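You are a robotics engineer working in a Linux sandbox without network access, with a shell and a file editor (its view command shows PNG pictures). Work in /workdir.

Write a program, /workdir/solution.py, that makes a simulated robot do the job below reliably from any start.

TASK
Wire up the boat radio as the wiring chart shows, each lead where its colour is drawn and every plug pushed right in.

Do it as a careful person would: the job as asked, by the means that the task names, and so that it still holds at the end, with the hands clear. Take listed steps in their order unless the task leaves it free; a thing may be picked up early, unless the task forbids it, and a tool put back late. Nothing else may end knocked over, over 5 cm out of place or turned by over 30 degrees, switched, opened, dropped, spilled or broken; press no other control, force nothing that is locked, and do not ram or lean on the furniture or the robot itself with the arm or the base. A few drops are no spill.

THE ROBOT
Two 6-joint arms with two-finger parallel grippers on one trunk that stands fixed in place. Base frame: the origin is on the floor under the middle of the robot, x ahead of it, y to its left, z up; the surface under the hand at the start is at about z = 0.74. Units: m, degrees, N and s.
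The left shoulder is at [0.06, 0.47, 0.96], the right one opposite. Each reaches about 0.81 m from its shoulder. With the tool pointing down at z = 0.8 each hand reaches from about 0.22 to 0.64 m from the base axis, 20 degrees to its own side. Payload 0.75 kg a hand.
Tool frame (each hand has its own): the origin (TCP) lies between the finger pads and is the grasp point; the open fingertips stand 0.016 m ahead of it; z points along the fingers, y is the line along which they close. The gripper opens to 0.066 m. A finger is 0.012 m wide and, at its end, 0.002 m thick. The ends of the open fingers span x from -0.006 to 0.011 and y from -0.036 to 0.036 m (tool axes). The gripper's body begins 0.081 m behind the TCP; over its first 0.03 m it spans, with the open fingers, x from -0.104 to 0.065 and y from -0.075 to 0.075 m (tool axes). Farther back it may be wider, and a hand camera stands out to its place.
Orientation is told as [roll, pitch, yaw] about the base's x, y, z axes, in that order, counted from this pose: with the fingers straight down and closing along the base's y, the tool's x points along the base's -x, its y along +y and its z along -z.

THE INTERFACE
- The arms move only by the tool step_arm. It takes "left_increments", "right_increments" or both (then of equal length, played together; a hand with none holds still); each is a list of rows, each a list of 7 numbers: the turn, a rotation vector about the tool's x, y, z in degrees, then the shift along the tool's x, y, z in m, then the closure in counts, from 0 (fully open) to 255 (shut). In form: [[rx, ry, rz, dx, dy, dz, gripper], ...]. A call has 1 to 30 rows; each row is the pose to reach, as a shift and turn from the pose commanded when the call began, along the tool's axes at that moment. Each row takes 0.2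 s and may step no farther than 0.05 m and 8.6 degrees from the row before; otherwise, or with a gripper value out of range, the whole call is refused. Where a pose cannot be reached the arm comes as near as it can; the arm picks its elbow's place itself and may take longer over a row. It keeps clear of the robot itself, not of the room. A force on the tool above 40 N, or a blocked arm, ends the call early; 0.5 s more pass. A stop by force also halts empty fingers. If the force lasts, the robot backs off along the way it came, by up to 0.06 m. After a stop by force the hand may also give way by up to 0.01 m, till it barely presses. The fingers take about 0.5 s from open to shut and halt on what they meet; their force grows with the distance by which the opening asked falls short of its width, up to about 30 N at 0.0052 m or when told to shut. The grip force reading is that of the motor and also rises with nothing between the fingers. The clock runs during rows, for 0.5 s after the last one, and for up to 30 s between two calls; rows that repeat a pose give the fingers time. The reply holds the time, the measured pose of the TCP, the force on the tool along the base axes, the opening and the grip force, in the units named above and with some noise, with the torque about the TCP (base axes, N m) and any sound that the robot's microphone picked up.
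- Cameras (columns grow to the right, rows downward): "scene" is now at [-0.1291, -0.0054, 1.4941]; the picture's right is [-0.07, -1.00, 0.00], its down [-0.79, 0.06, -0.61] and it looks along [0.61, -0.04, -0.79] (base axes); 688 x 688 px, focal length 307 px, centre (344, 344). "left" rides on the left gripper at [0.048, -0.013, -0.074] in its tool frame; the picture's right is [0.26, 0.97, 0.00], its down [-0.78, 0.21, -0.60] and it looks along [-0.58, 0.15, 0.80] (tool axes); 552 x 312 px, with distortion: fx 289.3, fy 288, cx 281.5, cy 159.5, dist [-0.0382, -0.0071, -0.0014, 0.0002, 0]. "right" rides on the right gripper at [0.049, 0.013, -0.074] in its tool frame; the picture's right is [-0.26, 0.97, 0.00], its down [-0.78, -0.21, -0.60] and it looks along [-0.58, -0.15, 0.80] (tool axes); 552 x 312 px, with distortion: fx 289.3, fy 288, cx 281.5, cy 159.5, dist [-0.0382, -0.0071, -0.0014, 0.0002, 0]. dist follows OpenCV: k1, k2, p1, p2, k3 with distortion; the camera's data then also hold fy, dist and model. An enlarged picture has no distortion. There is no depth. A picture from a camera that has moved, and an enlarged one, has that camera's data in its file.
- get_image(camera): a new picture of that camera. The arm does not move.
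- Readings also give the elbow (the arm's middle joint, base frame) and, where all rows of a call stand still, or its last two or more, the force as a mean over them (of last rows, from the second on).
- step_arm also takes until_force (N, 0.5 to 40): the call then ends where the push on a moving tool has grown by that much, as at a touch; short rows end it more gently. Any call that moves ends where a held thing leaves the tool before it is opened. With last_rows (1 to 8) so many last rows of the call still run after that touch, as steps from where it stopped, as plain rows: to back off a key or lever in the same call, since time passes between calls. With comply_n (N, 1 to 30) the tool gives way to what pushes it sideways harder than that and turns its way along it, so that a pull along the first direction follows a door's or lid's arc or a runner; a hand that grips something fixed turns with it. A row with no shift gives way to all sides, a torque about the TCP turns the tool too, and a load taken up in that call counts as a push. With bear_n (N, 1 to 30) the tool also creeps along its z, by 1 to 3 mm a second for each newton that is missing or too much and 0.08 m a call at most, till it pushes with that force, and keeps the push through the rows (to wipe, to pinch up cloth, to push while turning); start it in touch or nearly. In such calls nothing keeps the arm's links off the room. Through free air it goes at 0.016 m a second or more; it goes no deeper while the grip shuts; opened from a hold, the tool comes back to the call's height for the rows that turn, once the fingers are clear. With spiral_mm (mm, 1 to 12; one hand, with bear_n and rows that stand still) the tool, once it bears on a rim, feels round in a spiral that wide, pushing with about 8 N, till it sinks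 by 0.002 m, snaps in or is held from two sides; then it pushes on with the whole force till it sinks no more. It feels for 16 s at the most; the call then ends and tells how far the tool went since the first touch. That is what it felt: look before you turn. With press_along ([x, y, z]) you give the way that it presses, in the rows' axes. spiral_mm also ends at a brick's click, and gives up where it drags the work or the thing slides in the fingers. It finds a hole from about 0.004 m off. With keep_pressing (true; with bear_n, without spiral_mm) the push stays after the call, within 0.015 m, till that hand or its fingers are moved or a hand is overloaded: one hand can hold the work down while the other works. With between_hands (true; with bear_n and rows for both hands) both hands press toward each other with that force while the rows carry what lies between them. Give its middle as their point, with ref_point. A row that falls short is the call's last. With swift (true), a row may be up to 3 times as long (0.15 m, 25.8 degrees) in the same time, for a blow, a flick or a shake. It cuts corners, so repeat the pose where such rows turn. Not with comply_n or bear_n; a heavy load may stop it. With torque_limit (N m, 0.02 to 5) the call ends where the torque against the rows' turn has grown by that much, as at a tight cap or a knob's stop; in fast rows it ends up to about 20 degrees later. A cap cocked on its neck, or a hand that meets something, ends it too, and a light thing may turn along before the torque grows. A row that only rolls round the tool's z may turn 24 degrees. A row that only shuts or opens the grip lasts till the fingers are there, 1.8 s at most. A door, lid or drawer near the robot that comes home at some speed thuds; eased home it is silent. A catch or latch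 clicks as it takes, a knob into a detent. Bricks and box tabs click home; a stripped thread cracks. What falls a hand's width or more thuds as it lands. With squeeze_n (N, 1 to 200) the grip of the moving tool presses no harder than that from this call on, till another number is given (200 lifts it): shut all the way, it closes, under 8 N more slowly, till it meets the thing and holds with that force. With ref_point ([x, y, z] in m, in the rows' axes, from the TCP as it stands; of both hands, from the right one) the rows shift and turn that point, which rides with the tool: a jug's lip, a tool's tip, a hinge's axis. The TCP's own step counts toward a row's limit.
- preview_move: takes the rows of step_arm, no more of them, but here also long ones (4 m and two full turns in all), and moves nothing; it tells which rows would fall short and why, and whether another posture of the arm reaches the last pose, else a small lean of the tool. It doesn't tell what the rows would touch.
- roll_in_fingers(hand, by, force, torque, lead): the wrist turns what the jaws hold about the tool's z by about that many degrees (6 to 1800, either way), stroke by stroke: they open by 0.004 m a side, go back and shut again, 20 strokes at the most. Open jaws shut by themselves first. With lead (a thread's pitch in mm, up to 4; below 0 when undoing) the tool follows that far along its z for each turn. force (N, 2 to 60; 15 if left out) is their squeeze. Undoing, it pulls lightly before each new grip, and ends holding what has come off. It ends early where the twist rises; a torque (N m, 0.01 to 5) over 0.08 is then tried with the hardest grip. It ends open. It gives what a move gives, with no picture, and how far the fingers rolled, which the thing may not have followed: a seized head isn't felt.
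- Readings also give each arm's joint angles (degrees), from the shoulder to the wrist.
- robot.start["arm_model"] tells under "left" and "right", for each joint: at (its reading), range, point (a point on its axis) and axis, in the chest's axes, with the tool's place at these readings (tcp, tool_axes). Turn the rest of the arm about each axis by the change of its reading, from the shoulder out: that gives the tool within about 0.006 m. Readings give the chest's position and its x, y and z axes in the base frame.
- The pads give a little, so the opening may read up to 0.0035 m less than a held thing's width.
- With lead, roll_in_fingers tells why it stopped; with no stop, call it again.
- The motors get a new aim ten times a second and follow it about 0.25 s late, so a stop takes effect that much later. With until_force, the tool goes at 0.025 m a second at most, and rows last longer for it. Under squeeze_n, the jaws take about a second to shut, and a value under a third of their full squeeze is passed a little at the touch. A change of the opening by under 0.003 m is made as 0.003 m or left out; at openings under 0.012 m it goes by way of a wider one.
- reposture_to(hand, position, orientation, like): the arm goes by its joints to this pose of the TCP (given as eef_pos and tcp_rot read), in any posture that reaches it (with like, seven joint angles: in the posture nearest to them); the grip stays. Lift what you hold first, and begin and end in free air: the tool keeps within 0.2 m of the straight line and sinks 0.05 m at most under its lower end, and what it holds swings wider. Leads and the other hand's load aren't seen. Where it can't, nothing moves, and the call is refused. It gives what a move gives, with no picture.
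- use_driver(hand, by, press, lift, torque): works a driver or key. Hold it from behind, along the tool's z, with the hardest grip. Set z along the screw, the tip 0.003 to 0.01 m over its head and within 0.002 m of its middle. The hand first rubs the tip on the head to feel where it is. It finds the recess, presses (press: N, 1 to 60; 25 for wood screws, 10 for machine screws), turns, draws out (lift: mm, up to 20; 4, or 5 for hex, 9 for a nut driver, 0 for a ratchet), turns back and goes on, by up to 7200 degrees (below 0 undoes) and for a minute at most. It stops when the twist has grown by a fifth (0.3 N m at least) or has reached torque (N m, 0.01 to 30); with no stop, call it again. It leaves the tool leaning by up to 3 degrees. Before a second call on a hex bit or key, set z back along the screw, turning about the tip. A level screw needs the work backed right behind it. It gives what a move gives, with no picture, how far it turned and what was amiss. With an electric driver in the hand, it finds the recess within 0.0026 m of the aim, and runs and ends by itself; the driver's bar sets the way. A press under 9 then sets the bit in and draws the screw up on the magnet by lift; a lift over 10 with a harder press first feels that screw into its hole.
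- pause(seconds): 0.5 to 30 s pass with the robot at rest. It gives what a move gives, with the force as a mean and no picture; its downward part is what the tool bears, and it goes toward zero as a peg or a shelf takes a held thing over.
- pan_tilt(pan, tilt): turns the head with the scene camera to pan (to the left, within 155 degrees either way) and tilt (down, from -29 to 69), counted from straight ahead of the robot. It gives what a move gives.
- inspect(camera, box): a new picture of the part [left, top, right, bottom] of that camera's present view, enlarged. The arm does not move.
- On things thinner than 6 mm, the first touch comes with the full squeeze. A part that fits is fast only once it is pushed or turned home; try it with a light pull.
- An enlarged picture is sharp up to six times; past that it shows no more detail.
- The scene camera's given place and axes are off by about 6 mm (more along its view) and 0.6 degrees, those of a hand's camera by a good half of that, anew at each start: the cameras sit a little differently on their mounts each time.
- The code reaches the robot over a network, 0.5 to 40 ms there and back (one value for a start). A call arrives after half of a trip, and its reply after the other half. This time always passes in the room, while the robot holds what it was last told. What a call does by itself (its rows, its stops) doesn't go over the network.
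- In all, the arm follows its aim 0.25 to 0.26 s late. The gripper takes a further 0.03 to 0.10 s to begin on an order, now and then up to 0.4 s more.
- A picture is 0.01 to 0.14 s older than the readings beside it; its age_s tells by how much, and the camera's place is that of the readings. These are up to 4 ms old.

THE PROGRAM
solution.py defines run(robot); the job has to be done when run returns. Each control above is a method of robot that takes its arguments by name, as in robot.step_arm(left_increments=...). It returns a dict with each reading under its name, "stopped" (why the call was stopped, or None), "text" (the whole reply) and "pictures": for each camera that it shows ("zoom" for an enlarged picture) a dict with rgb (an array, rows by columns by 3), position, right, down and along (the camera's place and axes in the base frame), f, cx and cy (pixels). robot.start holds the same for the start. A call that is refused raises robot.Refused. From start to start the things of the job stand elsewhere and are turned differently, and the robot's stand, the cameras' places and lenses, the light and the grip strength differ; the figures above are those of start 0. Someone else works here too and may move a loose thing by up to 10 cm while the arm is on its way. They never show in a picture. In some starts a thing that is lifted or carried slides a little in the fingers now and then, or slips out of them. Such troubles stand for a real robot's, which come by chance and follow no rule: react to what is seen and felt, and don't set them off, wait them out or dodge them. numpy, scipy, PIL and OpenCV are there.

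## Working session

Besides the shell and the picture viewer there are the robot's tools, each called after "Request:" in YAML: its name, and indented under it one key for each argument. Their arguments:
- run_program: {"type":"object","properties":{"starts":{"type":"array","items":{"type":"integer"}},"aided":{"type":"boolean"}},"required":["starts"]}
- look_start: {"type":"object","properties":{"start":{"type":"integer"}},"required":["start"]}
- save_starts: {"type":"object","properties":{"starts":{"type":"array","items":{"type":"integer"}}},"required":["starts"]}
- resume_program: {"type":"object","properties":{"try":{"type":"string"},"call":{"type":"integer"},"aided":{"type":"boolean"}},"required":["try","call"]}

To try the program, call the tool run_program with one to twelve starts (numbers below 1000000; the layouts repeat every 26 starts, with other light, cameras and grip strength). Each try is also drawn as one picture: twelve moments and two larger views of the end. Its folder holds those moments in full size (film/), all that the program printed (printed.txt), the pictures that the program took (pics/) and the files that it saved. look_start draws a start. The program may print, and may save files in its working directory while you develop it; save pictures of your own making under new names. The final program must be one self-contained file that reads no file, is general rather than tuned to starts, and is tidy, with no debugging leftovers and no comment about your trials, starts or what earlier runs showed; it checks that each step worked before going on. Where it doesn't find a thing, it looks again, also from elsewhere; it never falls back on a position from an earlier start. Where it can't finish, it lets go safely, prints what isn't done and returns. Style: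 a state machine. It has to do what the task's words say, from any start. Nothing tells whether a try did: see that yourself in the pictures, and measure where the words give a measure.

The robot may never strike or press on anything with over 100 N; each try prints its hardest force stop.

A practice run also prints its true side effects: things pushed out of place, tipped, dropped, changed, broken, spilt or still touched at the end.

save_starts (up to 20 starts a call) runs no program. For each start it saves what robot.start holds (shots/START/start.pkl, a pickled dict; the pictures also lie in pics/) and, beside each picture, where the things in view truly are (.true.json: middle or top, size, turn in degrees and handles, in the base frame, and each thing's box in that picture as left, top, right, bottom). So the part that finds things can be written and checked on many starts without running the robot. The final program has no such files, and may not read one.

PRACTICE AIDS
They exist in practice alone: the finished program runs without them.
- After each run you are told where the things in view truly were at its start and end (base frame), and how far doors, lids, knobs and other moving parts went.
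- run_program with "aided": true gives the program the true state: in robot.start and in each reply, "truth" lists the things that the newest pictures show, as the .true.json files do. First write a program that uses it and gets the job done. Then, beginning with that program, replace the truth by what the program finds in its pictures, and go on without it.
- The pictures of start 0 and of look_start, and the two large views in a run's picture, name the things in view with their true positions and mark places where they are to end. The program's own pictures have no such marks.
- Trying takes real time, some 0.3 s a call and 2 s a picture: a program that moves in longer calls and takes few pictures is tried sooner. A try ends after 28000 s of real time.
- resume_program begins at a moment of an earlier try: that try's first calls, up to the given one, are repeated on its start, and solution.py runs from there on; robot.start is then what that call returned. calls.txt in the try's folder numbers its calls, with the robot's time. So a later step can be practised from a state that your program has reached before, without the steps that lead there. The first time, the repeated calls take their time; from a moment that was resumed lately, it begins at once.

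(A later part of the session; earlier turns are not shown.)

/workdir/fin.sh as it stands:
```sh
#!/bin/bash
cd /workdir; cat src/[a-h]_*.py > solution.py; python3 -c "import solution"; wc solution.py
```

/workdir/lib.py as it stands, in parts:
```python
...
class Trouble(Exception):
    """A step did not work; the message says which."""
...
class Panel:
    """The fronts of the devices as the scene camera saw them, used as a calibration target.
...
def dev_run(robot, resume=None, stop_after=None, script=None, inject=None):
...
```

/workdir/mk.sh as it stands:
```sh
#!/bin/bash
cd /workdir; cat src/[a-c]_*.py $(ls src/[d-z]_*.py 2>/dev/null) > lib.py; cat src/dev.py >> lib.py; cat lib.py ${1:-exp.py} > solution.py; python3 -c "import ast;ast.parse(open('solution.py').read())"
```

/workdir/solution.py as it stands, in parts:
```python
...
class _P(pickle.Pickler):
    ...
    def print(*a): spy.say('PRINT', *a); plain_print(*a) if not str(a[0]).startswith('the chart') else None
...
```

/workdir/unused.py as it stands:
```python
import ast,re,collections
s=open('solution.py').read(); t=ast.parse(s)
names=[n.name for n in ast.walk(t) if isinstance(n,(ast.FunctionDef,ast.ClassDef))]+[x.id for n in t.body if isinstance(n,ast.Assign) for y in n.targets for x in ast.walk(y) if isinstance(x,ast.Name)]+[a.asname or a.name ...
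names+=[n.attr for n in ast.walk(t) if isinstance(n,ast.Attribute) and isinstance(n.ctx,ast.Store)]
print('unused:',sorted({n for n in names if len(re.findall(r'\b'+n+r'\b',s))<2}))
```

```bash
cd /workdir && ./mk.sh && diff -r old/v8_src_backup src; cat br2.sh; tail -2 solution.py
```

```text
diff -r old/v8_src_backup/c_panel.py src/c_panel.py
34c34
<     grid = plane_grid(frame, (-0.62, 0.55), (-depth, depth), step)
---
>     grid = plane_grid(frame, (-0.62, 0.62), (-depth, depth), step)
90c90
<         self.adopt(np.r_[np.zeros(14), arms["left"].mount_error, np.zeros(6), arms["right"].mount_error])
---
>         self.adopt(np.r_[np.zeros(14), arms["left"].finger_error, np.zeros(6), arms["right"].finger_error])
diff -r old/v8_src_backup/h_job.py src/h_job.py
18a19
> HEAD_POSES = ((0, 45), (0, 41), (4, 37), (-4, 33))      # pan and tilt for one look at the sockets after the other
83c84,85
<         rest = Pose([0.33, 0.42 * arm.sign, 1.02], DOWN)
---
>         """Takes an arm out of the scene camera's way; higher each time that the sockets have to be sought again."""
>         rest = Pose([0.33, 0.42 * arm.sign, 1.02 + 0.04 * self.attempts["sockets"]], DOWN)
86a89,96
>     def lookout(self, arm, socket, before, above, *angles):
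>         """A tool pose before a socket, or as little to one side of it as suits the arm; or None."""
>         y = np.interp(socket, range(SOCKETS), self.panel.frame.local(self.panel.sockets)[:, 1])
>         poses = (self.panel.frame @ Pose([-before, y + aside, above], hand_axes(*angles))
>                  for aside in sorted(np.linspace(-0.2, 0.2, 21), key=abs))
>         return next((pose for pose in poses if arm.stretch(pose) < 0.93 and arm.awkwardness(arm.posture(pose)) < 0.5),
>                     None)
> 
209,211c219
<         self.panel = None
<         self.attempts["sockets"] += 1
<         if self.attempts["sockets"] > 4:
---
>         if self.attempts["sockets"] >= len(HEAD_POSES):
214c222,226
<         self.robot.pan_tilt(pan=(0, 0, 4, -4)[self.attempts["sockets"] - 1], tilt=49 - 4 * self.attempts["sockets"])
---
>         for arm in self.arms.values():
>             self.park(arm)
>         self.panel = None
>         pan, tilt = HEAD_POSES[self.attempts["sockets"]]
>         self.robot.pan_tilt(pan=pan, tilt=tilt)
216c228
<         views = self.enlarged((0.44, 0.64), (-0.56, 0.45), SOCKET_Z + 0.02, 4)
---
>         views = self.enlarged((0.44, 0.64), (-0.56, 0.56), SOCKET_Z + 0.02, 4)
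224,226c236,237
<             for socket, before, above, *angles in CALIBRATION[side]:
<                 y = np.interp(socket, range(SOCKETS), self.panel.frame.local(self.panel.sockets)[:, 1])
<                 arm.move(self.panel.frame @ Pose([-before, y, above], hand_axes(*angles)))
---
>             for pose in filter(None, (self.lookout(arm, *place) for place in CALIBRATION[side])):
>                 arm.move(pose)
407a419
>             self.attempts["sockets"] += self.wiring is not None
#!/bin/bash
# terse trace: one token per move
cd /workdir; for r in runs/$1*; do echo "== $r"; awk '/ take /{c=($4=="CORD"); col=substr($(5+c),1,1); cost=$(4+c); t="aside"; if (match($0,/-> S[0-9]/)) t=substr($0,RSTART+3,2); if (/RESEAT/) t=t "R"; if (c) t="CORD"; printf " %s:%s%s", $1, col, t; if (cost>=7) printf "(%s)", cost; e=0} /shove 0 N/{e++; if (e>1) printf "+"} /look_closer/{printf " LOOK"} /PRINT/&&!/chart shows/{printf " !!%s", substr($0,index($0,"PRINT")+6,60)} /STOP/{printf " STOP(%s)", substr($0,index($0,"):")+3,48)} /SOUND|SLOW|Error/{printf " %s", $0} /  gaps/{g=substr($0,13)} /  true/{t=substr($0,19); gsub(/\([^)]*\)/,"",t); if (t ~ /[a-z][1-9]/ && t!=lt) printf " [T:%s]", t; lt=t} END{print "\n" g}' $r/trace.txt | sed 's/  */ /g'; done
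    finally: spy.save()
def run(robot): dev_run(robot)
```

Request:
run_program:
  starts: [23,49,75,101,127,153,46,50]

```text
start 23: the program ran to its end; ended at 942 s after 588 calls; force stops 0; side effects: none; picture: runs/043_start23/film.png
truly, at the start (base frame, m): yellow radio lead middle [0.343, 0.203, 0.744]; yellow radio plug middle [0.468, 0.199, 0.748], turned -114.0 degrees; yellow radio plug middle [0.416, 0.114, 0.748], turned -111.0 degrees; red radio lead middle [0.356, 0.216, 0.743]; red radio plug middle [0.464, 0.261, 0.748], turned -94.0 degrees; red radio plug middle [0.466, 0.164, 0.748], turned -90.0 degrees; green radio lead middle [0.308, 0.362, 0.743]; green radio plug middle [0.414, 0.418, 0.748], turned -86.0 degrees; green radio plug middle [0.421, 0.322, 0.748], turned -86.0 degrees; white radio lead middle [0.358, -0.314, 0.743]; white radio plug middle [0.471, -0.273, 0.748], turned -94.0 degrees; white radio plug middle [0.464, -0.369, 0.748], turned -94.0 degrees; blue radio lead middle [0.299, -0.04, 0.743]; blue radio plug middle [0.419, -0.052, 0.748], turned -119.0 degrees; blue radio plug middle [0.372, -0.136, 0.748], turned -119.0 degrees
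truly, at the end (base frame, m): yellow radio lead middle [0.398, 0.342, 0.76]; yellow radio plug middle [0.505, 0.395, 0.78], turned -90.0 degrees; yellow radio plug middle [0.505, 0.29, 0.78], turned -90.0 degrees; red radio lead middle [0.402, 0.171, 0.775]; red radio plug middle [0.505, 0.128, 0.78], turned -83.0 degrees; red radio plug middle [0.505, 0.22, 0.78], turned -90.0 degrees; green radio lead middle [0.417, -0.04, 0.771]; green radio plug middle [0.505, -0.125, 0.78], turned 95.0 degrees; green radio plug middle [0.505, 0.076, 0.78], turned -90.0 degrees; white radio lead middle [0.412, -0.095, 0.781]; white radio plug middle [0.505, -0.225, 0.78], turned 90.0 degrees; white radio plug middle [0.505, 0.024, 0.78], turned 91.0 degrees; blue radio lead middle [0.431, -0.177, 0.773]; blue radio plug middle [0.505, -0.32, 0.78], turned 90.0 degrees; blue radio plug middle [0.505, -0.028, 0.78], turned -90.0 degrees
done: all ten plugs are right in

start 49: the program ran to its end; ended at 1214 s after 756 calls; force stops 0; side effects: none; picture: runs/043_start49/film.png
truly, at the start (base frame, m): yellow radio lead middle [0.343, 0.203, 0.744]; yellow radio plug middle [0.468, 0.199, 0.748], turned -114.0 degrees; yellow radio plug middle [0.416, 0.114, 0.748], turned -111.0 degrees; red radio lead middle [0.356, 0.216, 0.743]; red radio plug middle [0.464, 0.261, 0.748], turned -94.0 degrees; red radio plug middle [0.466, 0.164, 0.748], turned -90.0 degrees; green radio lead middle [0.308, 0.362, 0.743]; green radio plug middle [0.414, 0.418, 0.748], turned -86.0 degrees; green radio plug middle [0.421, 0.322, 0.748], turned -86.0 degrees; white radio lead middle [0.358, -0.314, 0.743]; white radio plug middle [0.471, -0.273, 0.748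], turned -94.0 degrees; white radio plug middle [0.465, -0.369, 0.748], turned -94.0 degrees; blue radio lead middle [0.299, -0.04, 0.743]; blue radio plug middle [0.419, -0.052, 0.748], turned -119.0 degrees; blue radio plug middle [0.372, -0.136, 0.748], turned -119.0 degrees
truly, at the end (base frame, m): yellow radio lead middle [0.397, 0.343, 0.76]; yellow radio plug middle [0.505, 0.395, 0.78], turned -90.0 degrees; yellow radio plug middle [0.505, 0.29, 0.78], turned -90.0 degrees; red radio lead middle [0.402, 0.171, 0.775]; red radio plug middle [0.505, 0.128, 0.78], turned -101.0 degrees; red radio plug middle [0.505, 0.22, 0.78], turned -90.0 degrees; green radio lead middle [0.417, -0.039, 0.771]; green radio plug middle [0.505, -0.125, 0.78], turned 74.0 degrees; green radio plug middle [0.505, 0.076, 0.78], turned -90.0 degrees; white radio lead middle [0.412, -0.095, 0.782]; white radio plug middle [0.505, -0.225, 0.78], turned 90.0 degrees; white radio plug middle [0.505, 0.024, 0.78], turned 90.0 degrees; blue radio lead middle [0.431, -0.176, 0.772]; blue radio plug middle [0.505, -0.32, 0.78], turned 90.0 degrees; blue radio plug middle [0.505, -0.028, 0.78], turned -90.0 degrees
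line_up: the yellow plug sits badly in the fingers
done: all ten plugs are right in

start 75: the program ran to its end; ended at 843 s after 522 calls; force stops 0; side effects: none; picture: runs/043_start75/film.png
truly, at the start (base frame, m): yellow radio lead middle [0.343, 0.203, 0.744]; yellow radio plug middle [0.468, 0.199, 0.748], turned -114.0 degrees; yellow radio plug middle [0.416, 0.114, 0.748], turned -111.0 degrees; red radio lead middle [0.356, 0.216, 0.743]; red radio plug middle [0.464, 0.261, 0.748], turned -94.0 degrees; red radio plug middle [0.466, 0.164, 0.748], turned -90.0 degrees; green radio lead middle [0.308, 0.362, 0.743]; green radio plug middle [0.414, 0.418, 0.748], turned -86.0 degrees; green radio plug middle [0.421, 0.322, 0.748], turned -86.0 degrees; white radio lead middle [0.358, -0.314, 0.743]; white radio plug middle [0.471, -0.273, 0.748], turned -94.0 degrees; white radio plug middle [0.464, -0.369, 0.748], turned -94.0 degrees; blue radio lead middle [0.299, -0.04, 0.743]; blue radio plug middle [0.419, -0.052, 0.748], turned -119.0 degrees; blue radio plug middle [0.372, -0.136, 0.748], turned -119.0 degrees
truly, at the end (base frame, m): yellow radio lead middle [0.398, 0.342, 0.76]; yellow radio plug middle [0.505, 0.395, 0.78], turned -90.0 degrees; yellow radio plug middle [0.505, 0.29, 0.78], turned -90.0 degrees; red radio lead middle [0.402, 0.171, 0.775]; red radio plug middle [0.505, 0.128, 0.78], turned -87.0 degrees; red radio plug middle [0.505, 0.22, 0.78], turned -90.0 degrees; green radio lead middle [0.409, -0.03, 0.769]; green radio plug middle [0.505, -0.125, 0.78], turned 95.0 degrees; green radio plug middle [0.505, 0.076, 0.78], turned -90.0 degrees; white radio lead middle [0.416, -0.106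, 0.779]; white radio plug middle [0.505, -0.225, 0.78], turned 90.0 degrees; white radio plug middle [0.505, 0.024, 0.78], turned -90.0 degrees; blue radio lead middle [0.43, -0.174, 0.762]; blue radio plug middle [0.505, -0.028, 0.78], turned -90.0 degrees; blue radio plug middle [0.505, -0.32, 0.78], turned -90.0 degrees
done: all ten plugs are right in

start 101: the program ran to its end; ended at 904 s after 569 calls; force stops 0; side effects: none; picture: runs/043_start101/film.png
truly, at the start (base frame, m): yellow radio lead middle [0.343, 0.203, 0.744]; yellow radio plug middle [0.468, 0.199, 0.748], turned -114.0 degrees; yellow radio plug middle [0.416, 0.114, 0.748], turned -111.0 degrees; red radio lead middle [0.356, 0.216, 0.743]; red radio plug middle [0.464, 0.261, 0.748], turned -94.0 degrees; red radio plug middle [0.466, 0.164, 0.748], turned -90.0 degrees; green radio lead middle [0.308, 0.362, 0.743]; green radio plug middle [0.414, 0.418, 0.748], turned -86.0 degrees; green radio plug middle [0.421, 0.322, 0.748], turned -86.0 degrees; white radio lead middle [0.358, -0.314, 0.743]; white radio plug middle [0.471, -0.273, 0.748], turned -94.0 degrees; white radio plug middle [0.465, -0.369, 0.748], turned -94.0 degrees; blue radio lead middle [0.299, -0.04, 0.743]; blue radio plug middle [0.419, -0.052, 0.748], turned -119.0 degrees; blue radio plug middle [0.372, -0.136, 0.748], turned -119.0 degrees
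truly, at the end (base frame, m): yellow radio lead middle [0.397, 0.342, 0.76]; yellow radio plug middle [0.505, 0.395, 0.78], turned -90.0 degrees; yellow radio plug middle [0.505, 0.29, 0.78], turned -90.0 degrees; red radio lead middle [0.402, 0.171, 0.775]; red radio plug middle [0.505, 0.128, 0.78], turned -86.0 degrees; red radio plug middle [0.505, 0.22, 0.78], turned -90.0 degrees; green radio lead middle [0.409, -0.03, 0.77]; green radio plug middle [0.505, -0.125, 0.78], turned 96.0 degrees; green radio plug middle [0.505, 0.076, 0.78], turned -90.0 degrees; white radio lead middle [0.416, -0.107, 0.782]; white radio plug middle [0.505, 0.024, 0.78], turned 90.0 degrees; white radio plug middle [0.505, -0.225, 0.78], turned -90.0 degrees; blue radio lead middle [0.43, -0.176, 0.772]; blue radio plug middle [0.505, -0.32, 0.78], turned 90.0 degrees; blue radio plug middle [0.505, -0.028, 0.78], turned -90.0 degrees
done: all ten plugs are right in

start 127: the program ran to its end; ended at 884 s after 551 calls; force stops 0; side effects: none; picture: runs/043_start127/film.png
truly, at the start (base frame, m): yellow radio lead middle [0.343, 0.203, 0.744]; yellow radio plug middle [0.468, 0.199, 0.748], turned -114.0 degrees; yellow radio plug middle [0.416, 0.114, 0.748], turned -111.0 degrees; red radio lead middle [0.356, 0.216, 0.743]; red radio plug middle [0.464, 0.261, 0.748], turned -94.0 degrees; red radio plug middle [0.466, 0.164, 0.748], turned -90.0 degrees; green radio lead middle [0.308, 0.362, 0.743]; green radio plug middle [0.414, 0.418, 0.748], turned -86.0 degrees; green radio plug middle [0.421, 0.322, 0.748], turned -86.0 degrees; white radio lead middle [0.358, -0.314, 0.743]; white radio plug middle [0.471, -0.273, 0.748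], turned -94.0 degrees; white radio plug middle [0.464, -0.369, 0.748], turned -94.0 degrees; blue radio lead middle [0.299, -0.04, 0.743]; blue radio plug middle [0.419, -0.052, 0.748], turned -119.0 degrees; blue radio plug middle [0.372, -0.136, 0.748], turned -119.0 degrees
truly, at the end (base frame, m): yellow radio lead middle [0.398, 0.342, 0.76]; yellow radio plug middle [0.505, 0.395, 0.78], turned -90.0 degrees; yellow radio plug middle [0.505, 0.29, 0.78], turned -90.0 degrees; red radio lead middle [0.403, 0.172, 0.775]; red radio plug middle [0.505, 0.128, 0.78], turned -124.0 degrees; red radio plug middle [0.505, 0.22, 0.78], turned -90.0 degrees; green radio lead middle [0.407, -0.031, 0.764]; green radio plug middle [0.505, -0.125, 0.78], turned 90.0 degrees; green radio plug middle [0.505, 0.076, 0.78], turned -90.0 degrees; white radio lead middle [0.413, -0.102, 0.773]; white radio plug middle [0.505, -0.225, 0.78], turned 90.0 degrees; white radio plug middle [0.505, 0.024, 0.78], turned 90.0 degrees; blue radio lead middle [0.43, -0.176, 0.773]; blue radio plug middle [0.505, -0.32, 0.78], turned 90.0 degrees; blue radio plug middle [0.505, -0.028, 0.78], turned -90.0 degrees
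line_up: the red plug sits badly in the fingers
line_up: the red plug sits badly in the fingers
done: all ten plugs are right in

start 153: the program ran to its end; ended at 998 s after 617 calls; force stops 0; side effects: none; picture: runs/043_start153/film.png
truly, at the start (base frame, m): yellow radio lead middle [0.343, 0.203, 0.744]; yellow radio plug middle [0.468, 0.199, 0.748], turned -114.0 degrees; yellow radio plug middle [0.416, 0.114, 0.748], turned -111.0 degrees; red radio lead middle [0.356, 0.216, 0.743]; red radio plug middle [0.464, 0.261, 0.748], turned -94.0 degrees; red radio plug middle [0.466, 0.164, 0.748], turned -90.0 degrees; green radio lead middle [0.308, 0.362, 0.743]; green radio plug middle [0.414, 0.418, 0.748], turned -86.0 degrees; green radio plug middle [0.421, 0.322, 0.748], turned -86.0 degrees; white radio lead middle [0.358, -0.314, 0.743]; white radio plug middle [0.471, -0.273, 0.748], turned -94.0 degrees; white radio plug middle [0.464, -0.369, 0.748], turned -94.0 degrees; blue radio lead middle [0.299, -0.04, 0.743]; blue radio plug middle [0.419, -0.052, 0.748], turned -119.0 degrees; blue radio plug middle [0.372, -0.136, 0.748], turned -119.0 degrees
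truly, at the end (base frame, m): yellow radio lead middle [0.398, 0.342, 0.76]; yellow radio plug middle [0.505, 0.395, 0.78], turned -90.0 degrees; yellow radio plug middle [0.505, 0.29, 0.78], turned -90.0 degrees; red radio lead middle [0.402, 0.17, 0.776]; red radio plug middle [0.505, 0.128, 0.78], turned -85.0 degrees; red radio plug middle [0.505, 0.22, 0.78], turned -90.0 degrees; green radio lead middle [0.409, -0.03, 0.769]; green radio plug middle [0.505, -0.125, 0.78], turned 94.0 degrees; green radio plug middle [0.505, 0.076, 0.78], turned -90.0 degrees; white radio lead middle [0.416, -0.107, 0.778]; white radio plug middle [0.505, 0.024, 0.78], turned 90.0 degrees; white radio plug middle [0.505, -0.225, 0.78], turned -90.0 degrees; blue radio lead middle [0.43, -0.176, 0.77]; blue radio plug middle [0.505, -0.32, 0.78], turned 90.0 degrees; blue radio plug middle [0.505, -0.028, 0.78], turned -90.0 degrees
line_up: the blue plug sits badly in the fingers
take: the red plug is not in the fingers (they are 0.0199 m apart)
take: the red plug is not in the fingers (they are 0.0202 m apart)
done: all ten plugs are right in

start 46: the program ran to its end; ended at 911 s after 551 calls; force stops 0; side effects: none; picture: runs/043_start46/film.png
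truly, at the start (base frame, m): yellow radio lead middle [0.326, -0.034, 0.744]; yellow radio plug middle [0.43, 0.023, 0.748], turned -83.0 degrees; yellow radio plug middle [0.44, -0.073, 0.748], turned -86.0 degrees; red radio lead middle [0.252, -0.035, 0.743]; red radio plug middle [0.34, 0.047, 0.748], turned -70.0 degrees; red radio plug middle [0.372, -0.044, 0.748], turned -70.0 degrees; green radio lead middle [0.273, 0.212, 0.743]; green radio plug middle [0.354, 0.301, 0.748], turned -66.0 degrees; green radio plug middle [0.393, 0.213, 0.748], turned -66.0 degrees; white radio lead middle [0.319, -0.382, 0.743]; white radio plug middle [0.429, -0.334, 0.748], turned -90.0 degrees; white radio plug middle [0.429, -0.43, 0.748], turned -90.0 degrees; blue radio lead middle [0.25, -0.109, 0.746]; blue radio plug middle [0.368, -0.127, 0.748], turned -126.0 degrees; blue radio plug middle [0.316, -0.211, 0.748], turned -118.0 degrees
truly, at the end (base frame, m): yellow radio lead middle [0.402, 0.247, 0.776]; yellow radio plug middle [0.505, 0.19, 0.78], turned -90.0 degrees; yellow radio plug middle [0.505, 0.295, 0.78], turned -103.0 degrees; red radio lead middle [0.397, 0.073, 0.764]; red radio plug middle [0.505, 0.028, 0.78], turned 90.0 degrees; red radio plug middle [0.505, 0.12, 0.78], turned 90.0 degrees; green radio lead middle [0.406, -0.125, 0.759]; green radio plug middle [0.505, -0.024, 0.78], turned -90.0 degrees; green radio plug middle [0.505, -0.225, 0.78], turned -90.0 degrees; white radio lead middle [0.415, -0.2, 0.767]; white radio plug middle [0.505, -0.325, 0.78], turned 90.0 degrees; white radio plug middle [0.505, -0.076, 0.78], turned -90.0 degrees; blue radio lead middle [0.43, -0.274, 0.762]; blue radio plug middle [0.505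, -0.128, 0.78], turned -90.0 degrees; blue radio plug middle [0.505, -0.42, 0.78], turned -90.0 degrees
done: all ten plugs are right in

start 50: the program ran to its end; ended at 992 s after 608 calls; force stops 0; side effects: none; picture: runs/043_start50/film.png
truly, at the start (base frame, m): yellow radio lead middle [0.29, -0.068, 0.743]; yellow radio plug middle [0.402, -0.024, 0.748], turned -92.0 degrees; yellow radio plug middle [0.398, -0.12, 0.748], turned -92.0 degrees; red radio lead middle [0.275, 0.068, 0.743]; red radio plug middle [0.38, 0.126, 0.748], turned -85.0 degrees; red radio plug middle [0.388, 0.03, 0.748], turned -85.0 degrees; green radio lead middle [0.289, 0.263, 0.743]; green radio plug middle [0.405, 0.295, 0.748], turned -98.0 degrees; green radio plug middle [0.392, 0.2, 0.748], turned -98.0 degrees; white radio lead middle [0.374, -0.354, 0.743]; white radio plug middle [0.489, -0.386, 0.748], turned -129.0 degrees; white radio plug middle [0.429, -0.461, 0.748], turned -129.0 degrees; blue radio lead middle [0.364, -0.18, 0.743]; blue radio plug middle [0.478, -0.141, 0.748], turned -95.0 degrees; blue radio plug middle [0.47, -0.237, 0.748], turned -95.0 degrees
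truly, at the end (base frame, m): yellow radio lead middle [0.398, 0.247, 0.771]; yellow radio plug middle [0.505, 0.19, 0.78], turned -90.0 degrees; yellow radio plug middle [0.505, 0.295, 0.78], turned 90.0 degrees; red radio lead middle [0.398, 0.075, 0.771]; red radio plug middle [0.505, 0.028, 0.78], turned -90.0 degrees; red radio plug middle [0.505, 0.12, 0.78], turned 90.0 degrees; green radio lead middle [0.407, -0.13, 0.765]; green radio plug middle [0.505, -0.225, 0.78], turned 90.0 degrees; green radio plug middle [0.505, -0.024, 0.78], turned -90.0 degrees; white radio lead middle [0.415, -0.2, 0.762]; white radio plug middle [0.505, -0.076, 0.78], turned -90.0 degrees; white radio plug middle [0.505, -0.325, 0.78], turned -90.0 degrees; blue radio lead middle [0.429, -0.274, 0.763]; blue radio plug middle [0.505, -0.128, 0.78], turned -90.0 degrees; blue radio plug middle [0.505, -0.42, 0.78], turned -90.0 degrees
done: all ten plugs are right in
```

```bash
cd /workdir && ./br2.sh 043; grep -h "frame" runs/043*/trace.txt | cut -c1-170; grep -h locate runs/043*/trace.txt | awk '{$1="";$2=""; print}' | tr -d '[]' | awk '{y=$5<0?-$5:$5; z=$6<0?-$6:$6; if(y>my)my=y; if(z>mz)mz=z; s+=y*y; t+=z*z; n++} END{print n, "max y",my,"max z",mz,"rms",sqrt(s/n),sqrt(t/n)}'
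```

```text
== runs/043_start101
 44:waside 67:waside 90:baside 114:bS6 157:bS9+ 198:gS4 241:gS7 279:wS5 321:wS8 361:yS1 402:yS0 437:rS2 479:rS3 520:yS1R 543:bS6R !!done: all ten plugs are right in
 gaps 0:-0.7 1:0.5 2:0.1 3:0.3 4:0.4 5:-0.1 6:0.3 7:0.1 8:-0.1 9:0.1 loose cpu 1.2
== runs/043_start127
 44:waside 66:waside 88:baside 113:gS4 152:gS7 190:bS6 231:bS9+ 274:wS5 316:wS8 351:yS1 393:yS0 429:rS2 473:rS3 !!line_up: the red plug sits badly in the fingers 493:rS3 !!line_up: the red plug sits badly in the fingers 513:rS3 !!done: all ten plugs are right in
 gaps 0:0.3 1:-0.3 2:0.0 3:-0.0 4:0.2 5:-0.6 6:-0.1 7:-0.2 8:0.2 9:-0.1 loose cpu 1.3
== runs/043_start153
 44:waside 67:waside 91:baside 116:bS6 !!line_up: the blue plug sits badly in the fingers 141:gS4 182:gS7 222:yS1 265:yS0 301:rS2 340:rS3 !!take: the red plug is not in the fingers (they are 0.0199 m 357:rS3 !!take: the red plug is not in the fingers (they are 0.0202 m 372:rS3 411:bS6 453:bS9 492:wS5+ 540:wS8 594:yS1R !!done: all ten plugs are right in
 gaps 0:0.3 1:0.6 2:0.2 3:0.2 4:0.3 5:-0.5 6:0.2 7:0.0 8:0.1 9:0.0 loose cpu 1.3
== runs/043_start23
 44:waside 67:waside 91:baside 115:bS6 159:bS9 196:gS4 239:gS7 279:wS5 323:wS8 379:yS1 423:yS0 459:rS2 497:rS3 537:yS0R 563:yS1R !!done: all ten plugs are right in
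 gaps 0:0.2 1:0.5 2:0.2 3:0.3 4:0.1 5:0.0 6:0.1 7:0.1 8:0.1 9:0.2 loose cpu 1.2
== runs/043_start46
 44:waside 67:bS6 112:bS9 149:gaside 172:yS1 214:yS0 252:gaside 274:raside 297:gS7 340:gS4 376:rS3 419:rS2 459:wS5 515:wS8 !!done: all ten plugs are right in
 gaps 0:-0.7 1:-0.3 2:-0.4 3:-0.0 4:-0.4 5:0.0 6:0.3 7:-0.3 8:-0.3 9:0.0 loose cpu 1.2
== runs/043_start49
 44:waside 66:waside 89:baside 113:bS6 152:bS9+ 195:gS4 238:gS7 291:wS5+ 340:wS8 393:yS1 436:yS0 !!line_up: the yellow plug sits badly in the fingers 457:yS0 495:rS2 535:rS3 572:rS3R 600:rS2R 626:gS4R 653:yS1R 678:bS6R 705:yS1R 731:gS7R !!done: all ten plugs are right in
 gaps 0:-0.2 1:-0.3 2:0.7 3:0.9 4:0.8 5:-0.4 6:0.0 7:0.4 8:0.1 9:0.0 loose cpu 1.5
== runs/043_start50
 44:waside 67:bS6 112:bS9 147 223.2 SLOW choose 7.6 147:gaside 172 270.6 SLOW choose 11.9 172:gaside(7.9) 195:yaside 218:gS4 274:gS7 310:rS3 354:rS2 391:waside 416:wS5 462:wS8 500:yS1 545:yS0 580:gS4R !!done: all ten plugs are right in
 gaps 0:-0.8 1:-0.5 2:0.2 3:0.3 4:0.0 5:-0.2 6:0.1 7:-0.0 8:-0.5 9:-0.0 loose cpu 1.1
== runs/043_start75
 44:waside 67:bS6 112:bS9 154:gS4 200:gS7 236:wS5 276:wS8 314:yS1 359:yS0 397:rS2 436:rS3 471:yS0R 497:yS1R !!done: all ten plugs are right in
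 gaps 0:0.5 1:0.9 2:-0.1 3:0.1 4:0.2 5:-0.5 6:-0.0 7:0.0 8:-0.0 9:0.1 loose cpu 1.3
  41   54.7   frame [516.4   0.  780. ] 0.54 [[512.6, 399.1, 779.8], [515.6, 79.9, 780.0], [519.3, -316.8, 780.3]]
  41   54.5   frame [516.3   0.  780. ] 0.59 [[512.2, 398.6, 779.9], [515.4, 79.8, 779.9], [519.5, -316.8, 780.1]]
  41   54.4   frame [517.1   0.  780. ] 0.56 [[513.2, 400.1, 779.9], [516.3, 80.8, 780.0], [520.2, -316.7, 780.2]]
  41   54.4   frame [515.6   0.  780. ] 0.66 [[511.0, 398.2, 779.7], [514.7, 79.9, 780.0], [519.3, -316.4, 780.3]]
  41   55.2   frame [526.8   0.  780. ] 0.06 [[526.5, 295.6, 780.2], [526.9, -24.2, 780.0], [527.3, -420.7, 779.8]]
  41   55.0   frame [517.   0. 780.] 0.61 [[512.8, 399.1, 779.5], [516.2, 80.2, 779.9], [520.4, -317.0, 780.3]]
  41   55.0   frame [518.1   0.  780. ] -0.16 [[518.9, 292.2, 779.8], [518.0, -25.8, 779.9], [516.9, -422.1, 780.1]]
  41   55.6   frame [516.3   0.  780. ] 0.52 [[512.7, 398.5, 779.7], [515.6, 79.5, 779.9], [519.2, -317.6, 780.3]]
80 max y 1.2 max z 1.1 rms 0.369797 0.401404
```

View /workdir/runs/043_start153/film.png

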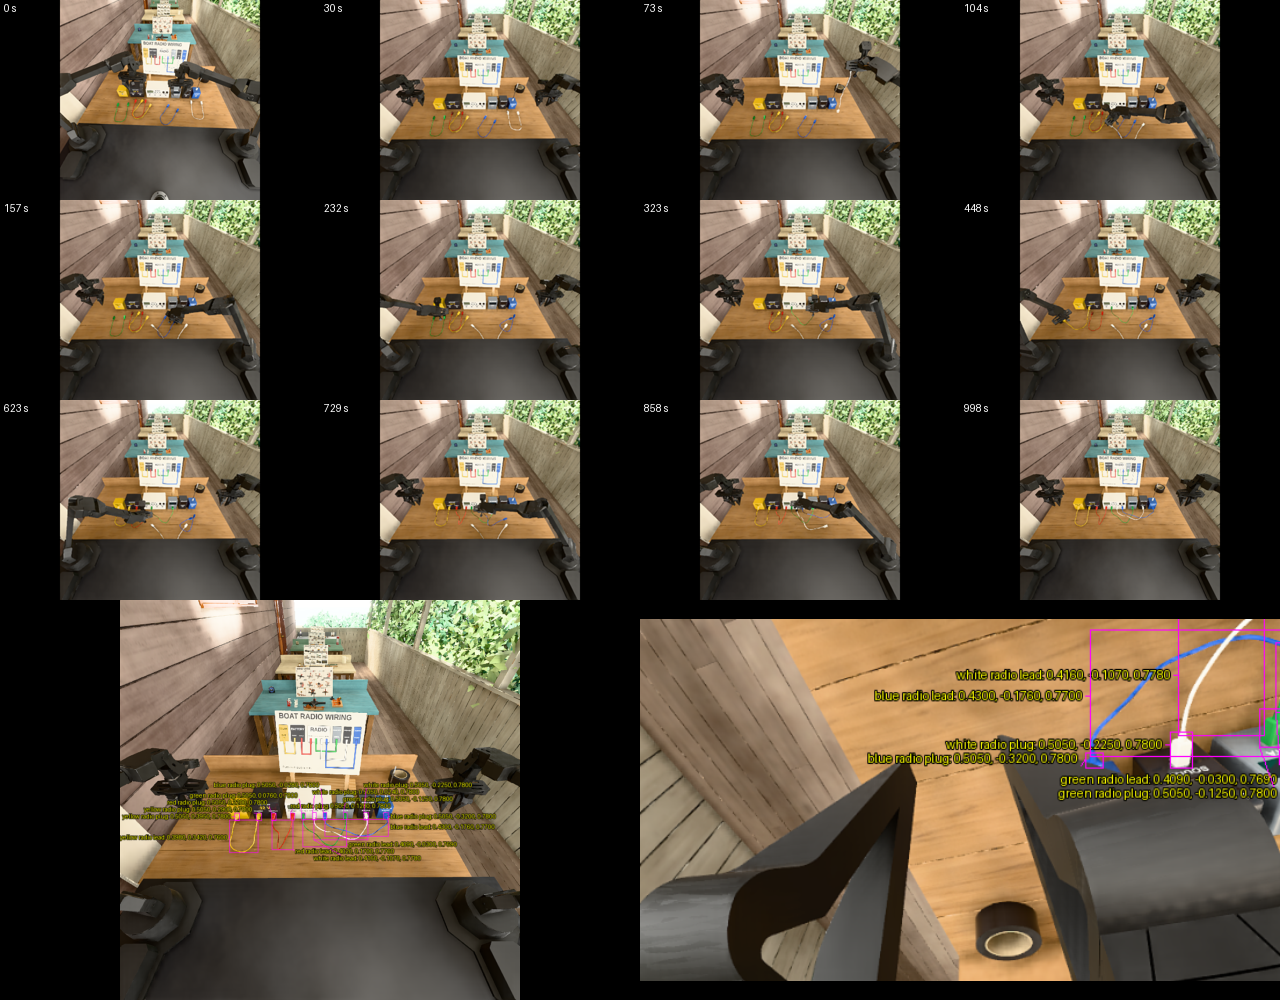

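```bash
cd /workdir && awk '$1>=470 && $1<=530' runs/043_start127/trace.txt | cut -c1-190; echo; awk '$1>=114 && $1<=141' runs/043_start153/trace.txt | cut -c1-190; echo;  awk '$1>=338 && $1<=385' runs/043_start153/trace.txt | cut -c1-190; echo; awk '$1>=434 && $1<=460' runs/043_start49/trace.txt | cut -c1-190
```

```text
 473  763.9   gaps 0:0.2 1:-0.1 2:0.2 4:0.1 5:-0.6 6:-0.1 7:-0.2 8:0.2 9:-0.2 loose r cpu 1.2
 473  763.9 choose 
 473  763.9 take 0.0 red [0.28  0.044] yaw-97 left lean30 land0.0 -> S3
 476  771.5   fit share 0.93 moved [4.8 0.6 0. ] [ 0.1 -0.4 -1.4] w 29.7
 480  775.5   fit share 0.88 moved [-2.4  0.2  0.1] [-0.3 -1.8  0.3] w 15.1
 480  775.5   fit share 0.90 moved [-2.5  0.2  0.2] [-0.5 -1.5  0.3] w 15.1
 480  775.5   fit share 0.90 moved [-2.9  0.1  0.5] [-0.5 -0.7  0.4] w 15.1
 480  775.5 draw_out 
 480  775.5 line_up 
 483  781.9   fit share 1.00 moved [-1.1 -0.1  1.3] [-0.5  0.9  0.3] w 14.8
 483  781.9 PRINT line_up: the red plug sits badly in the fingers
 483  781.9 recover 
 483  781.9 put_back 
 483  781.9 lay_down 
 486  789.6 let_go 
 488  792.2 survey 
 493  798.2   gaps 0:0.7 1:-0.4 2:0.1 4:0.1 5:-0.6 6:-0.1 7:-0.2 8:0.2 9:-0.1 loose r cpu 1.3
 493  798.2 choose 
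 493  798.2 take 0.0 red [0.366 0.078] yaw-88 left lean30 land0.0 -> S3
 496  805.5   fit share 0.88 moved [ 3.7  0.2 -0.1] [-0.2  0.1 -1.1] w 30.0
 500  809.5   fit share 0.87 moved [-2.1  0.1  0.4] [-0.2 -0.8 -0. ] w 14.8
 500  809.5   fit share 0.87 moved [-2.1  0.   0.4] [-0.3 -0.7  0. ] w 14.8
 500  809.5   fit share 0.87 moved [-2.3 -0.   0.6] [-0.3 -0.5  0. ] w 14.8
 500  809.5 draw_out 
 500  809.5 line_up 
 503  815.9   fit share 0.95 moved [-1.   0.   0.3] [ 0.1 -3.7  0.1] w 14.8
 503  815.9 PRINT line_up: the red plug sits badly in the fingers
 503  815.9 recover 
 503  815.9 put_back 
 503  815.9 lay_down 
 506  820.2 let_go 
 508  822.9 survey 
 513  827.5   gaps 0:0.5 1:-0.3 2:0.1 4:0.2 5:-0.5 6:-0.1 7:-0.3 8:0.3 9:-0.2 loose r cpu 1.3
 513  827.5 choose 
 513  827.5 take 0.8 red [0.428 0.125] yaw-31 left lean25 land0.0 -> S3
 516  833.3   fit share 0.97 moved [ 1.4 -0.4  0.1] [-0.5  0.4 -1.1] w 29.7
 520  837.3   fit share 1.00 moved [-1.6 -0.1  1.3] [-0.3  0.7  0.3] w 14.8
 520  837.3 draw_out 
 520  837.3 line_up 
 523  841.3   fit share 1.00 moved [ 0.3 -0.   0.1] [-0.   0.2  0.2] w 14.8
 526  844.4   fit share 1.00 moved [ 0.1  0.  -0.2] [-0.1  1.4  0.2] w 14.8
 526  844.4   locate 2 shift [ 0.1 -0.5  0.5]
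 526  844.4 enter 

 116  185.1   gaps  loose yyrrggwwbb cpu 1.2
 116  185.1 choose 
 116  185.1 take 0.4 blue [ 0.416 -0.373] yaw-33 right lean30 land0.0 -> S6 tail[ 0.41 -0.3 ]
 119  191.2   fit share 0.82 moved [-0.2  0.1 -0. ] [-0.  -0.1  0. ] w 29.8
 124  196.6   fit share 0.94 moved [-2.2 -0.3  1.9] [0.1 1.1 0.3] w 14.9
 124  196.6 draw_out 
 124  196.6 hoist 
 129  210.8 line_up 
 131  213.5   fit share 0.67 moved [ 0.5  0.2 -0.5] [ 0.  -3.2 -0.2] w 14.9
 131  213.5   fit share 0.98 moved [ 1.  -0.2 -2.1] [ -0.1 -12.5  -1.5] w 14.9
 131  213.5 PRINT line_up: the blue plug sits badly in the fingers
 131  213.5 recover 
 131  213.5 put_back 
 131  213.5 lay_down 
 134  219.4 let_go 
 136  222.1 survey 
 141  226.6   gaps  loose yyrrggwwbb cpu 1.4
 141  226.6 choose 
 141  226.6 take 2.1 green [0.415 0.326] yaw6 left lean30 land0.0 -> S4 tail[ 0.33 -0.1 ]

 340  556.4   gaps 0:0.4 1:0.8 2:0.1 4:0.3 7:0.1 loose rwwbb cpu 1.1
 340  556.4 choose 
 340  556.4 take 0.0 red [0.338 0.033] yaw-94 left lean30 land0.0 -> S3
 343  564.1   fit share 0.43 moved [ 5.4  1.8 -0. ] [-0.   0.   6.2] w 29.8
 343  564.1   fit share 0.38 moved [0.  2.1 1.2] [-2.8  1.8  6.5] w 29.8
 343  564.1   fit share 0.86 moved [ 1.7  3.5 -0.3] [-27.6   7.9   9.2] w 29.8
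 350  572.1 PRINT take: the red plug is not in the fingers (they are 0.0199 m apart)
 350  572.1 recover 
 350  572.1 let_go 
 352  574.9 survey 
 357  580.8   gaps 0:0.2 1:0.7 2:0.2 4:0.3 7:0.0 loose rwwbb cpu 1.2
 357  580.8 choose 
 357  580.8 take 1.2 red [0.341 0.033] yaw-95 left lean25 land0.0 -> S3
 360  588.2   fit share 0.53 moved [10.4  2.2  0.1] [-0.1 -0.2 10.2] w 30.0
 360  588.2   fit share 0.98 moved [3.3 1.3 2.6] [-28.6   6.2   9.7] w 30.0
 360  588.2   fit share 0.98 moved [ 1.9  3.6 -0.5] [-28.    7.3  10. ] w 30.0
 365  593.8 PRINT take: the red plug is not in the fingers (they are 0.0202 m apart)
 365  593.8 recover 
 365  593.8 let_go 
 367  596.5 survey 
 372  602.5   gaps 0:0.4 1:0.6 2:0.2 4:0.3 7:0.1 loose rwwbb cpu 1.2
 372  602.5 choose 
 372  602.5 take 2.2 red [0.341 0.033] yaw-95 left lean35 land0.0 -> S3
 375  610.1   fit share 0.40 moved [5.1 2.1 0. ] [ 0.  -0.3  6.5] w 30.0
 375  610.1   fit share 0.54 moved [1.4 2.  1.2] [-9.4 21.4 18.9] w 30.0
 375  610.1   fit share 1.00 moved [1.4 3.6 0.1] [-25.8   7.7   9.1] w 30.0
 380  615.5   fit share 0.69 moved [-1.4  0.3 -1.8] [ 0.  -1.1  0.1] w 14.9
 380  615.5   fit share 0.94 moved [-1.2  0.2 -2.5] [-0.1  2.2 -0.9] w 14.9
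 380  615.5 draw_out 
 380  615.5 line_up 
 383  622.7   fit share 0.89 moved [-0.  -0.1 -0.3] [-0.  -3.6 -0.7] w 14.9
 383  622.7   fit share 0.89 moved [ 0.3 -0.1 -0.5] [-0.1 -4.  -0.9] w 14.9
 383  622.7   fit share 0.89 moved [ 0.3 -0.1 -0.4] [ 0.  -3.9 -0.9] w 14.9

 436  719.0   gaps 1:0.1 4:0.7 5:-0.5 6:0.7 7:0.4 8:0.1 9:0.1 loose yrr cpu 1.5
 436  719.0 choose 
 436  719.0 take 0.7 yellow [0.367 0.492] yaw56 left lean25 land0.0 -> S0
 439  725.3   fit share 0.81 moved [-1.8 -0.6  0.1] [-0.3 -0.2 -0.7] w 29.8
 444  730.6   fit share 0.89 moved [ 0.7 -0.2  1.1] [-0.1 -0.6  0.1] w 14.8
 444  730.6   fit share 0.89 moved [ 0.9 -0.2  1.1] [-0.2  0.4 -0.1] w 14.8
 444  730.6   fit share 0.93 moved [ 0.9 -0.3  1.3] [-0.3  1.  -0.3] w 14.8
 444  730.6 draw_out 
 444  730.6 line_up 
 447  735.4   fit share 0.84 moved [0.6 0.  0.4] [-0.   0.2 -0. ] w 14.8
 447  735.4   fit share 0.90 moved [ 0.5 -0.   1.5] [ 0.4 -6.3 -0.5] w 14.8
 447  735.4   fit share 0.83 moved [ 1.  -0.   1.3] [ 0.2 -8.4 -0.7] w 14.8
 447  735.4 PRINT line_up: the yellow plug sits badly in the fingers
 447  735.4 recover 
 447  735.4 put_back 
 447  735.4 lay_down 
 450  740.9 let_go 
 452  743.6 survey 
 457  748.1   gaps 1:1.1 4:0.7 5:-0.2 6:0.7 7:0.5 8:-0.0 9:0.1 loose yrr cpu 1.5
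 457  748.1 choose 
 457  748.1 take 0.5 yellow [0.427 0.428] yaw35 left lean30 land0.0 -> S0
 460  754.4   fit share 0.89 moved [-1.7 -0.4  0.1] [-0.4  0.2  1. ] w 29.8
```

```bash
cd /workdir && cat > exp_retry.py <<'E'
def inject(job, spy):
    global find_socket_row
    count = Counter(); plain_add = Panel.add; plain_row = find_socket_row
    def add(panel, arm, view, reach):
        count['add'] += 1
        if count['add'] == 11: raise Trouble('injected calibration failure')
        return plain_add(panel, arm, view, reach)
    def row(*a):
        count['row'] += 1
        if count['row'] == 3: raise Trouble('injected row failure')
        return plain_row(*a)
    Panel.add = add; find_socket_row = row
def run(robot): dev_run(robot, inject=inject, stop_after=4)
E
./mk.sh exp_retry.py
```

```text
(no output)
```

Request:
run_program:
  starts: [179,47]

```text
start 179: the program ran to its end; ended at 356 s after 232 calls; force stops 0; side effects: none; picture: runs/044_start179/film.png
truly, at the start (base frame, m): yellow radio lead middle [0.343, 0.203, 0.744]; yellow radio plug middle [0.468, 0.199, 0.748], turned -114.0 degrees; yellow radio plug middle [0.416, 0.114, 0.748], turned -111.0 degrees; red radio lead middle [0.356, 0.216, 0.743]; red radio plug middle [0.464, 0.261, 0.748], turned -94.0 degrees; red radio plug middle [0.466, 0.164, 0.748], turned -90.0 degrees; green radio lead middle [0.308, 0.362, 0.743]; green radio plug middle [0.414, 0.418, 0.748], turned -86.0 degrees; green radio plug middle [0.421, 0.322, 0.748], turned -86.0 degrees; white radio lead middle [0.358, -0.314, 0.743]; white radio plug middle [0.471, -0.273, 0.748], turned -94.0 degrees; white radio plug middle [0.464, -0.369, 0.748], turned -94.0 degrees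; blue radio lead middle [0.299, -0.04, 0.743]; blue radio plug middle [0.419, -0.052, 0.748], turned -119.0 degrees; blue radio plug middle [0.372, -0.136, 0.748], turned -119.0 degrees
truly, at the end (base frame, m): yellow radio lead middle [0.343, 0.203, 0.744]; yellow radio plug middle [0.468, 0.199, 0.748], turned -114.0 degrees; yellow radio plug middle [0.416, 0.114, 0.748], turned -111.0 degrees; red radio lead middle [0.356, 0.216, 0.743]; red radio plug middle [0.464, 0.261, 0.748], turned -94.0 degrees; red radio plug middle [0.466, 0.164, 0.748], turned -90.0 degrees; green radio lead middle [0.358, 0.053, 0.778]; green radio plug middle [0.343, -0.066, 0.748], turned 31.0 degrees; green radio plug middle [0.505, 0.076, 0.78], turned -90.0 degrees; white radio lead middle [0.234, -0.055, 0.743]; white radio plug middle [0.331, 0.073, 0.748], turned -50.0 degrees; white radio plug middle [0.32, -0.184, 0.748], turned -126.0 degrees; blue radio lead middle [0.43, -0.174, 0.762]; blue radio plug middle [0.505, -0.028, 0.78], turned -90.0 degrees; blue radio plug middle [0.505, -0.32, 0.78], turned -90.0 degrees
calibrate: injected calibration failure
find_sockets: injected row failure

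start 47: the program ran to its end; ended at 324 s after 208 calls; force stops 0; side effects: none; picture: runs/044_start47/film.png
truly, at the start (base frame, m): yellow radio lead middle [0.284, -0.04, 0.744]; yellow radio plug middle [0.392, 0.009, 0.748], turned -89.0 degrees; yellow radio plug middle [0.396, -0.089, 0.748], turned -90.0 degrees; red radio lead middle [0.275, 0.148, 0.744]; red radio plug middle [0.397, 0.155, 0.748], turned -111.0 degrees; red radio plug middle [0.359, 0.065, 0.748], turned -110.0 degrees; green radio lead middle [0.343, 0.224, 0.743]; green radio plug middle [0.416, 0.324, 0.748], turned -58.0 degrees; green radio plug middle [0.458, 0.237, 0.748], turned -59.0 degrees; white radio lead middle [0.264, -0.308, 0.743]; white radio plug middle [0.349, -0.223, 0.748], turned -69.0 degrees; white radio plug middle [0.384, -0.312, 0.748], turned -69.0 degrees; blue radio lead middle [0.299, -0.041, 0.744]; blue radio plug middle [0.419, -0.046, 0.748], turned -117.0 degrees; blue radio plug middle [0.376, -0.133, 0.748], turned -115.0 degrees
truly, at the end (base frame, m): yellow radio lead middle [0.318, -0.002, 0.768]; yellow radio plug middle [0.257, -0.122, 0.748], turned 21.0 degrees; yellow radio plug middle [0.431, 0.074, 0.75], turned -42.0 degrees; red radio lead middle [0.398, 0.075, 0.759]; red radio plug middle [0.505, 0.12, 0.78], turned -90.0 degrees; red radio plug middle [0.505, 0.028, 0.78], turned -90.0 degrees; green radio lead middle [0.343, 0.225, 0.743]; green radio plug middle [0.416, 0.324, 0.748], turned -58.0 degrees; green radio plug middle [0.458, 0.237, 0.748], turned -59.0 degrees; white radio lead middle [0.294, -0.389, 0.746]; white radio plug middle [0.426, -0.49, 0.748], turned 71.0 degrees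; white radio plug middle [0.308, -0.219, 0.748], turned 165.0 degrees; blue radio lead middle [0.311, -0.039, 0.743]; blue radio plug middle [0.422, -0.073, 0.748], turned -128.0 degrees; blue radio plug middle [0.377, -0.134, 0.748], turned -124.0 degrees
calibrate: injected calibration failure
find_sockets: injected row failure
```

```bash
cd /workdir && ./fin.sh && python3 unused.py; awk 'length>120{print FILENAME": "FNR}' solution.py; grep -nE "truth|open\(|pickle|imread|imwrite|dev_run|TODO|start [0-9]|trial" solution.py; python3 -m pyflakes solution.py 2>&1 | head; md5sum solution.py; mkdir -p old/v9 && cp -r src/* old/v9/ && cp solution.py old/v9/final_solution.py; python3 -c "
print([(n,n%26) for n in (60002,60029,60056,60083,60110,60137,60164,60191,60218,60245,60272,60299)])"
```

```text
 1882 11747 98162 solution.py
unused: ['__matmul__']
python3.13: No module named pyflakes
8cd7e69b45dee63769594ff368affb7f  solution.py
[(60002, 20), (60029, 21), (60056, 22), (60083, 23), (60110, 24), (60137, 25), (60164, 0), (60191, 1), (60218, 2), (60245, 3), (60272, 4), (60299, 5)]
```

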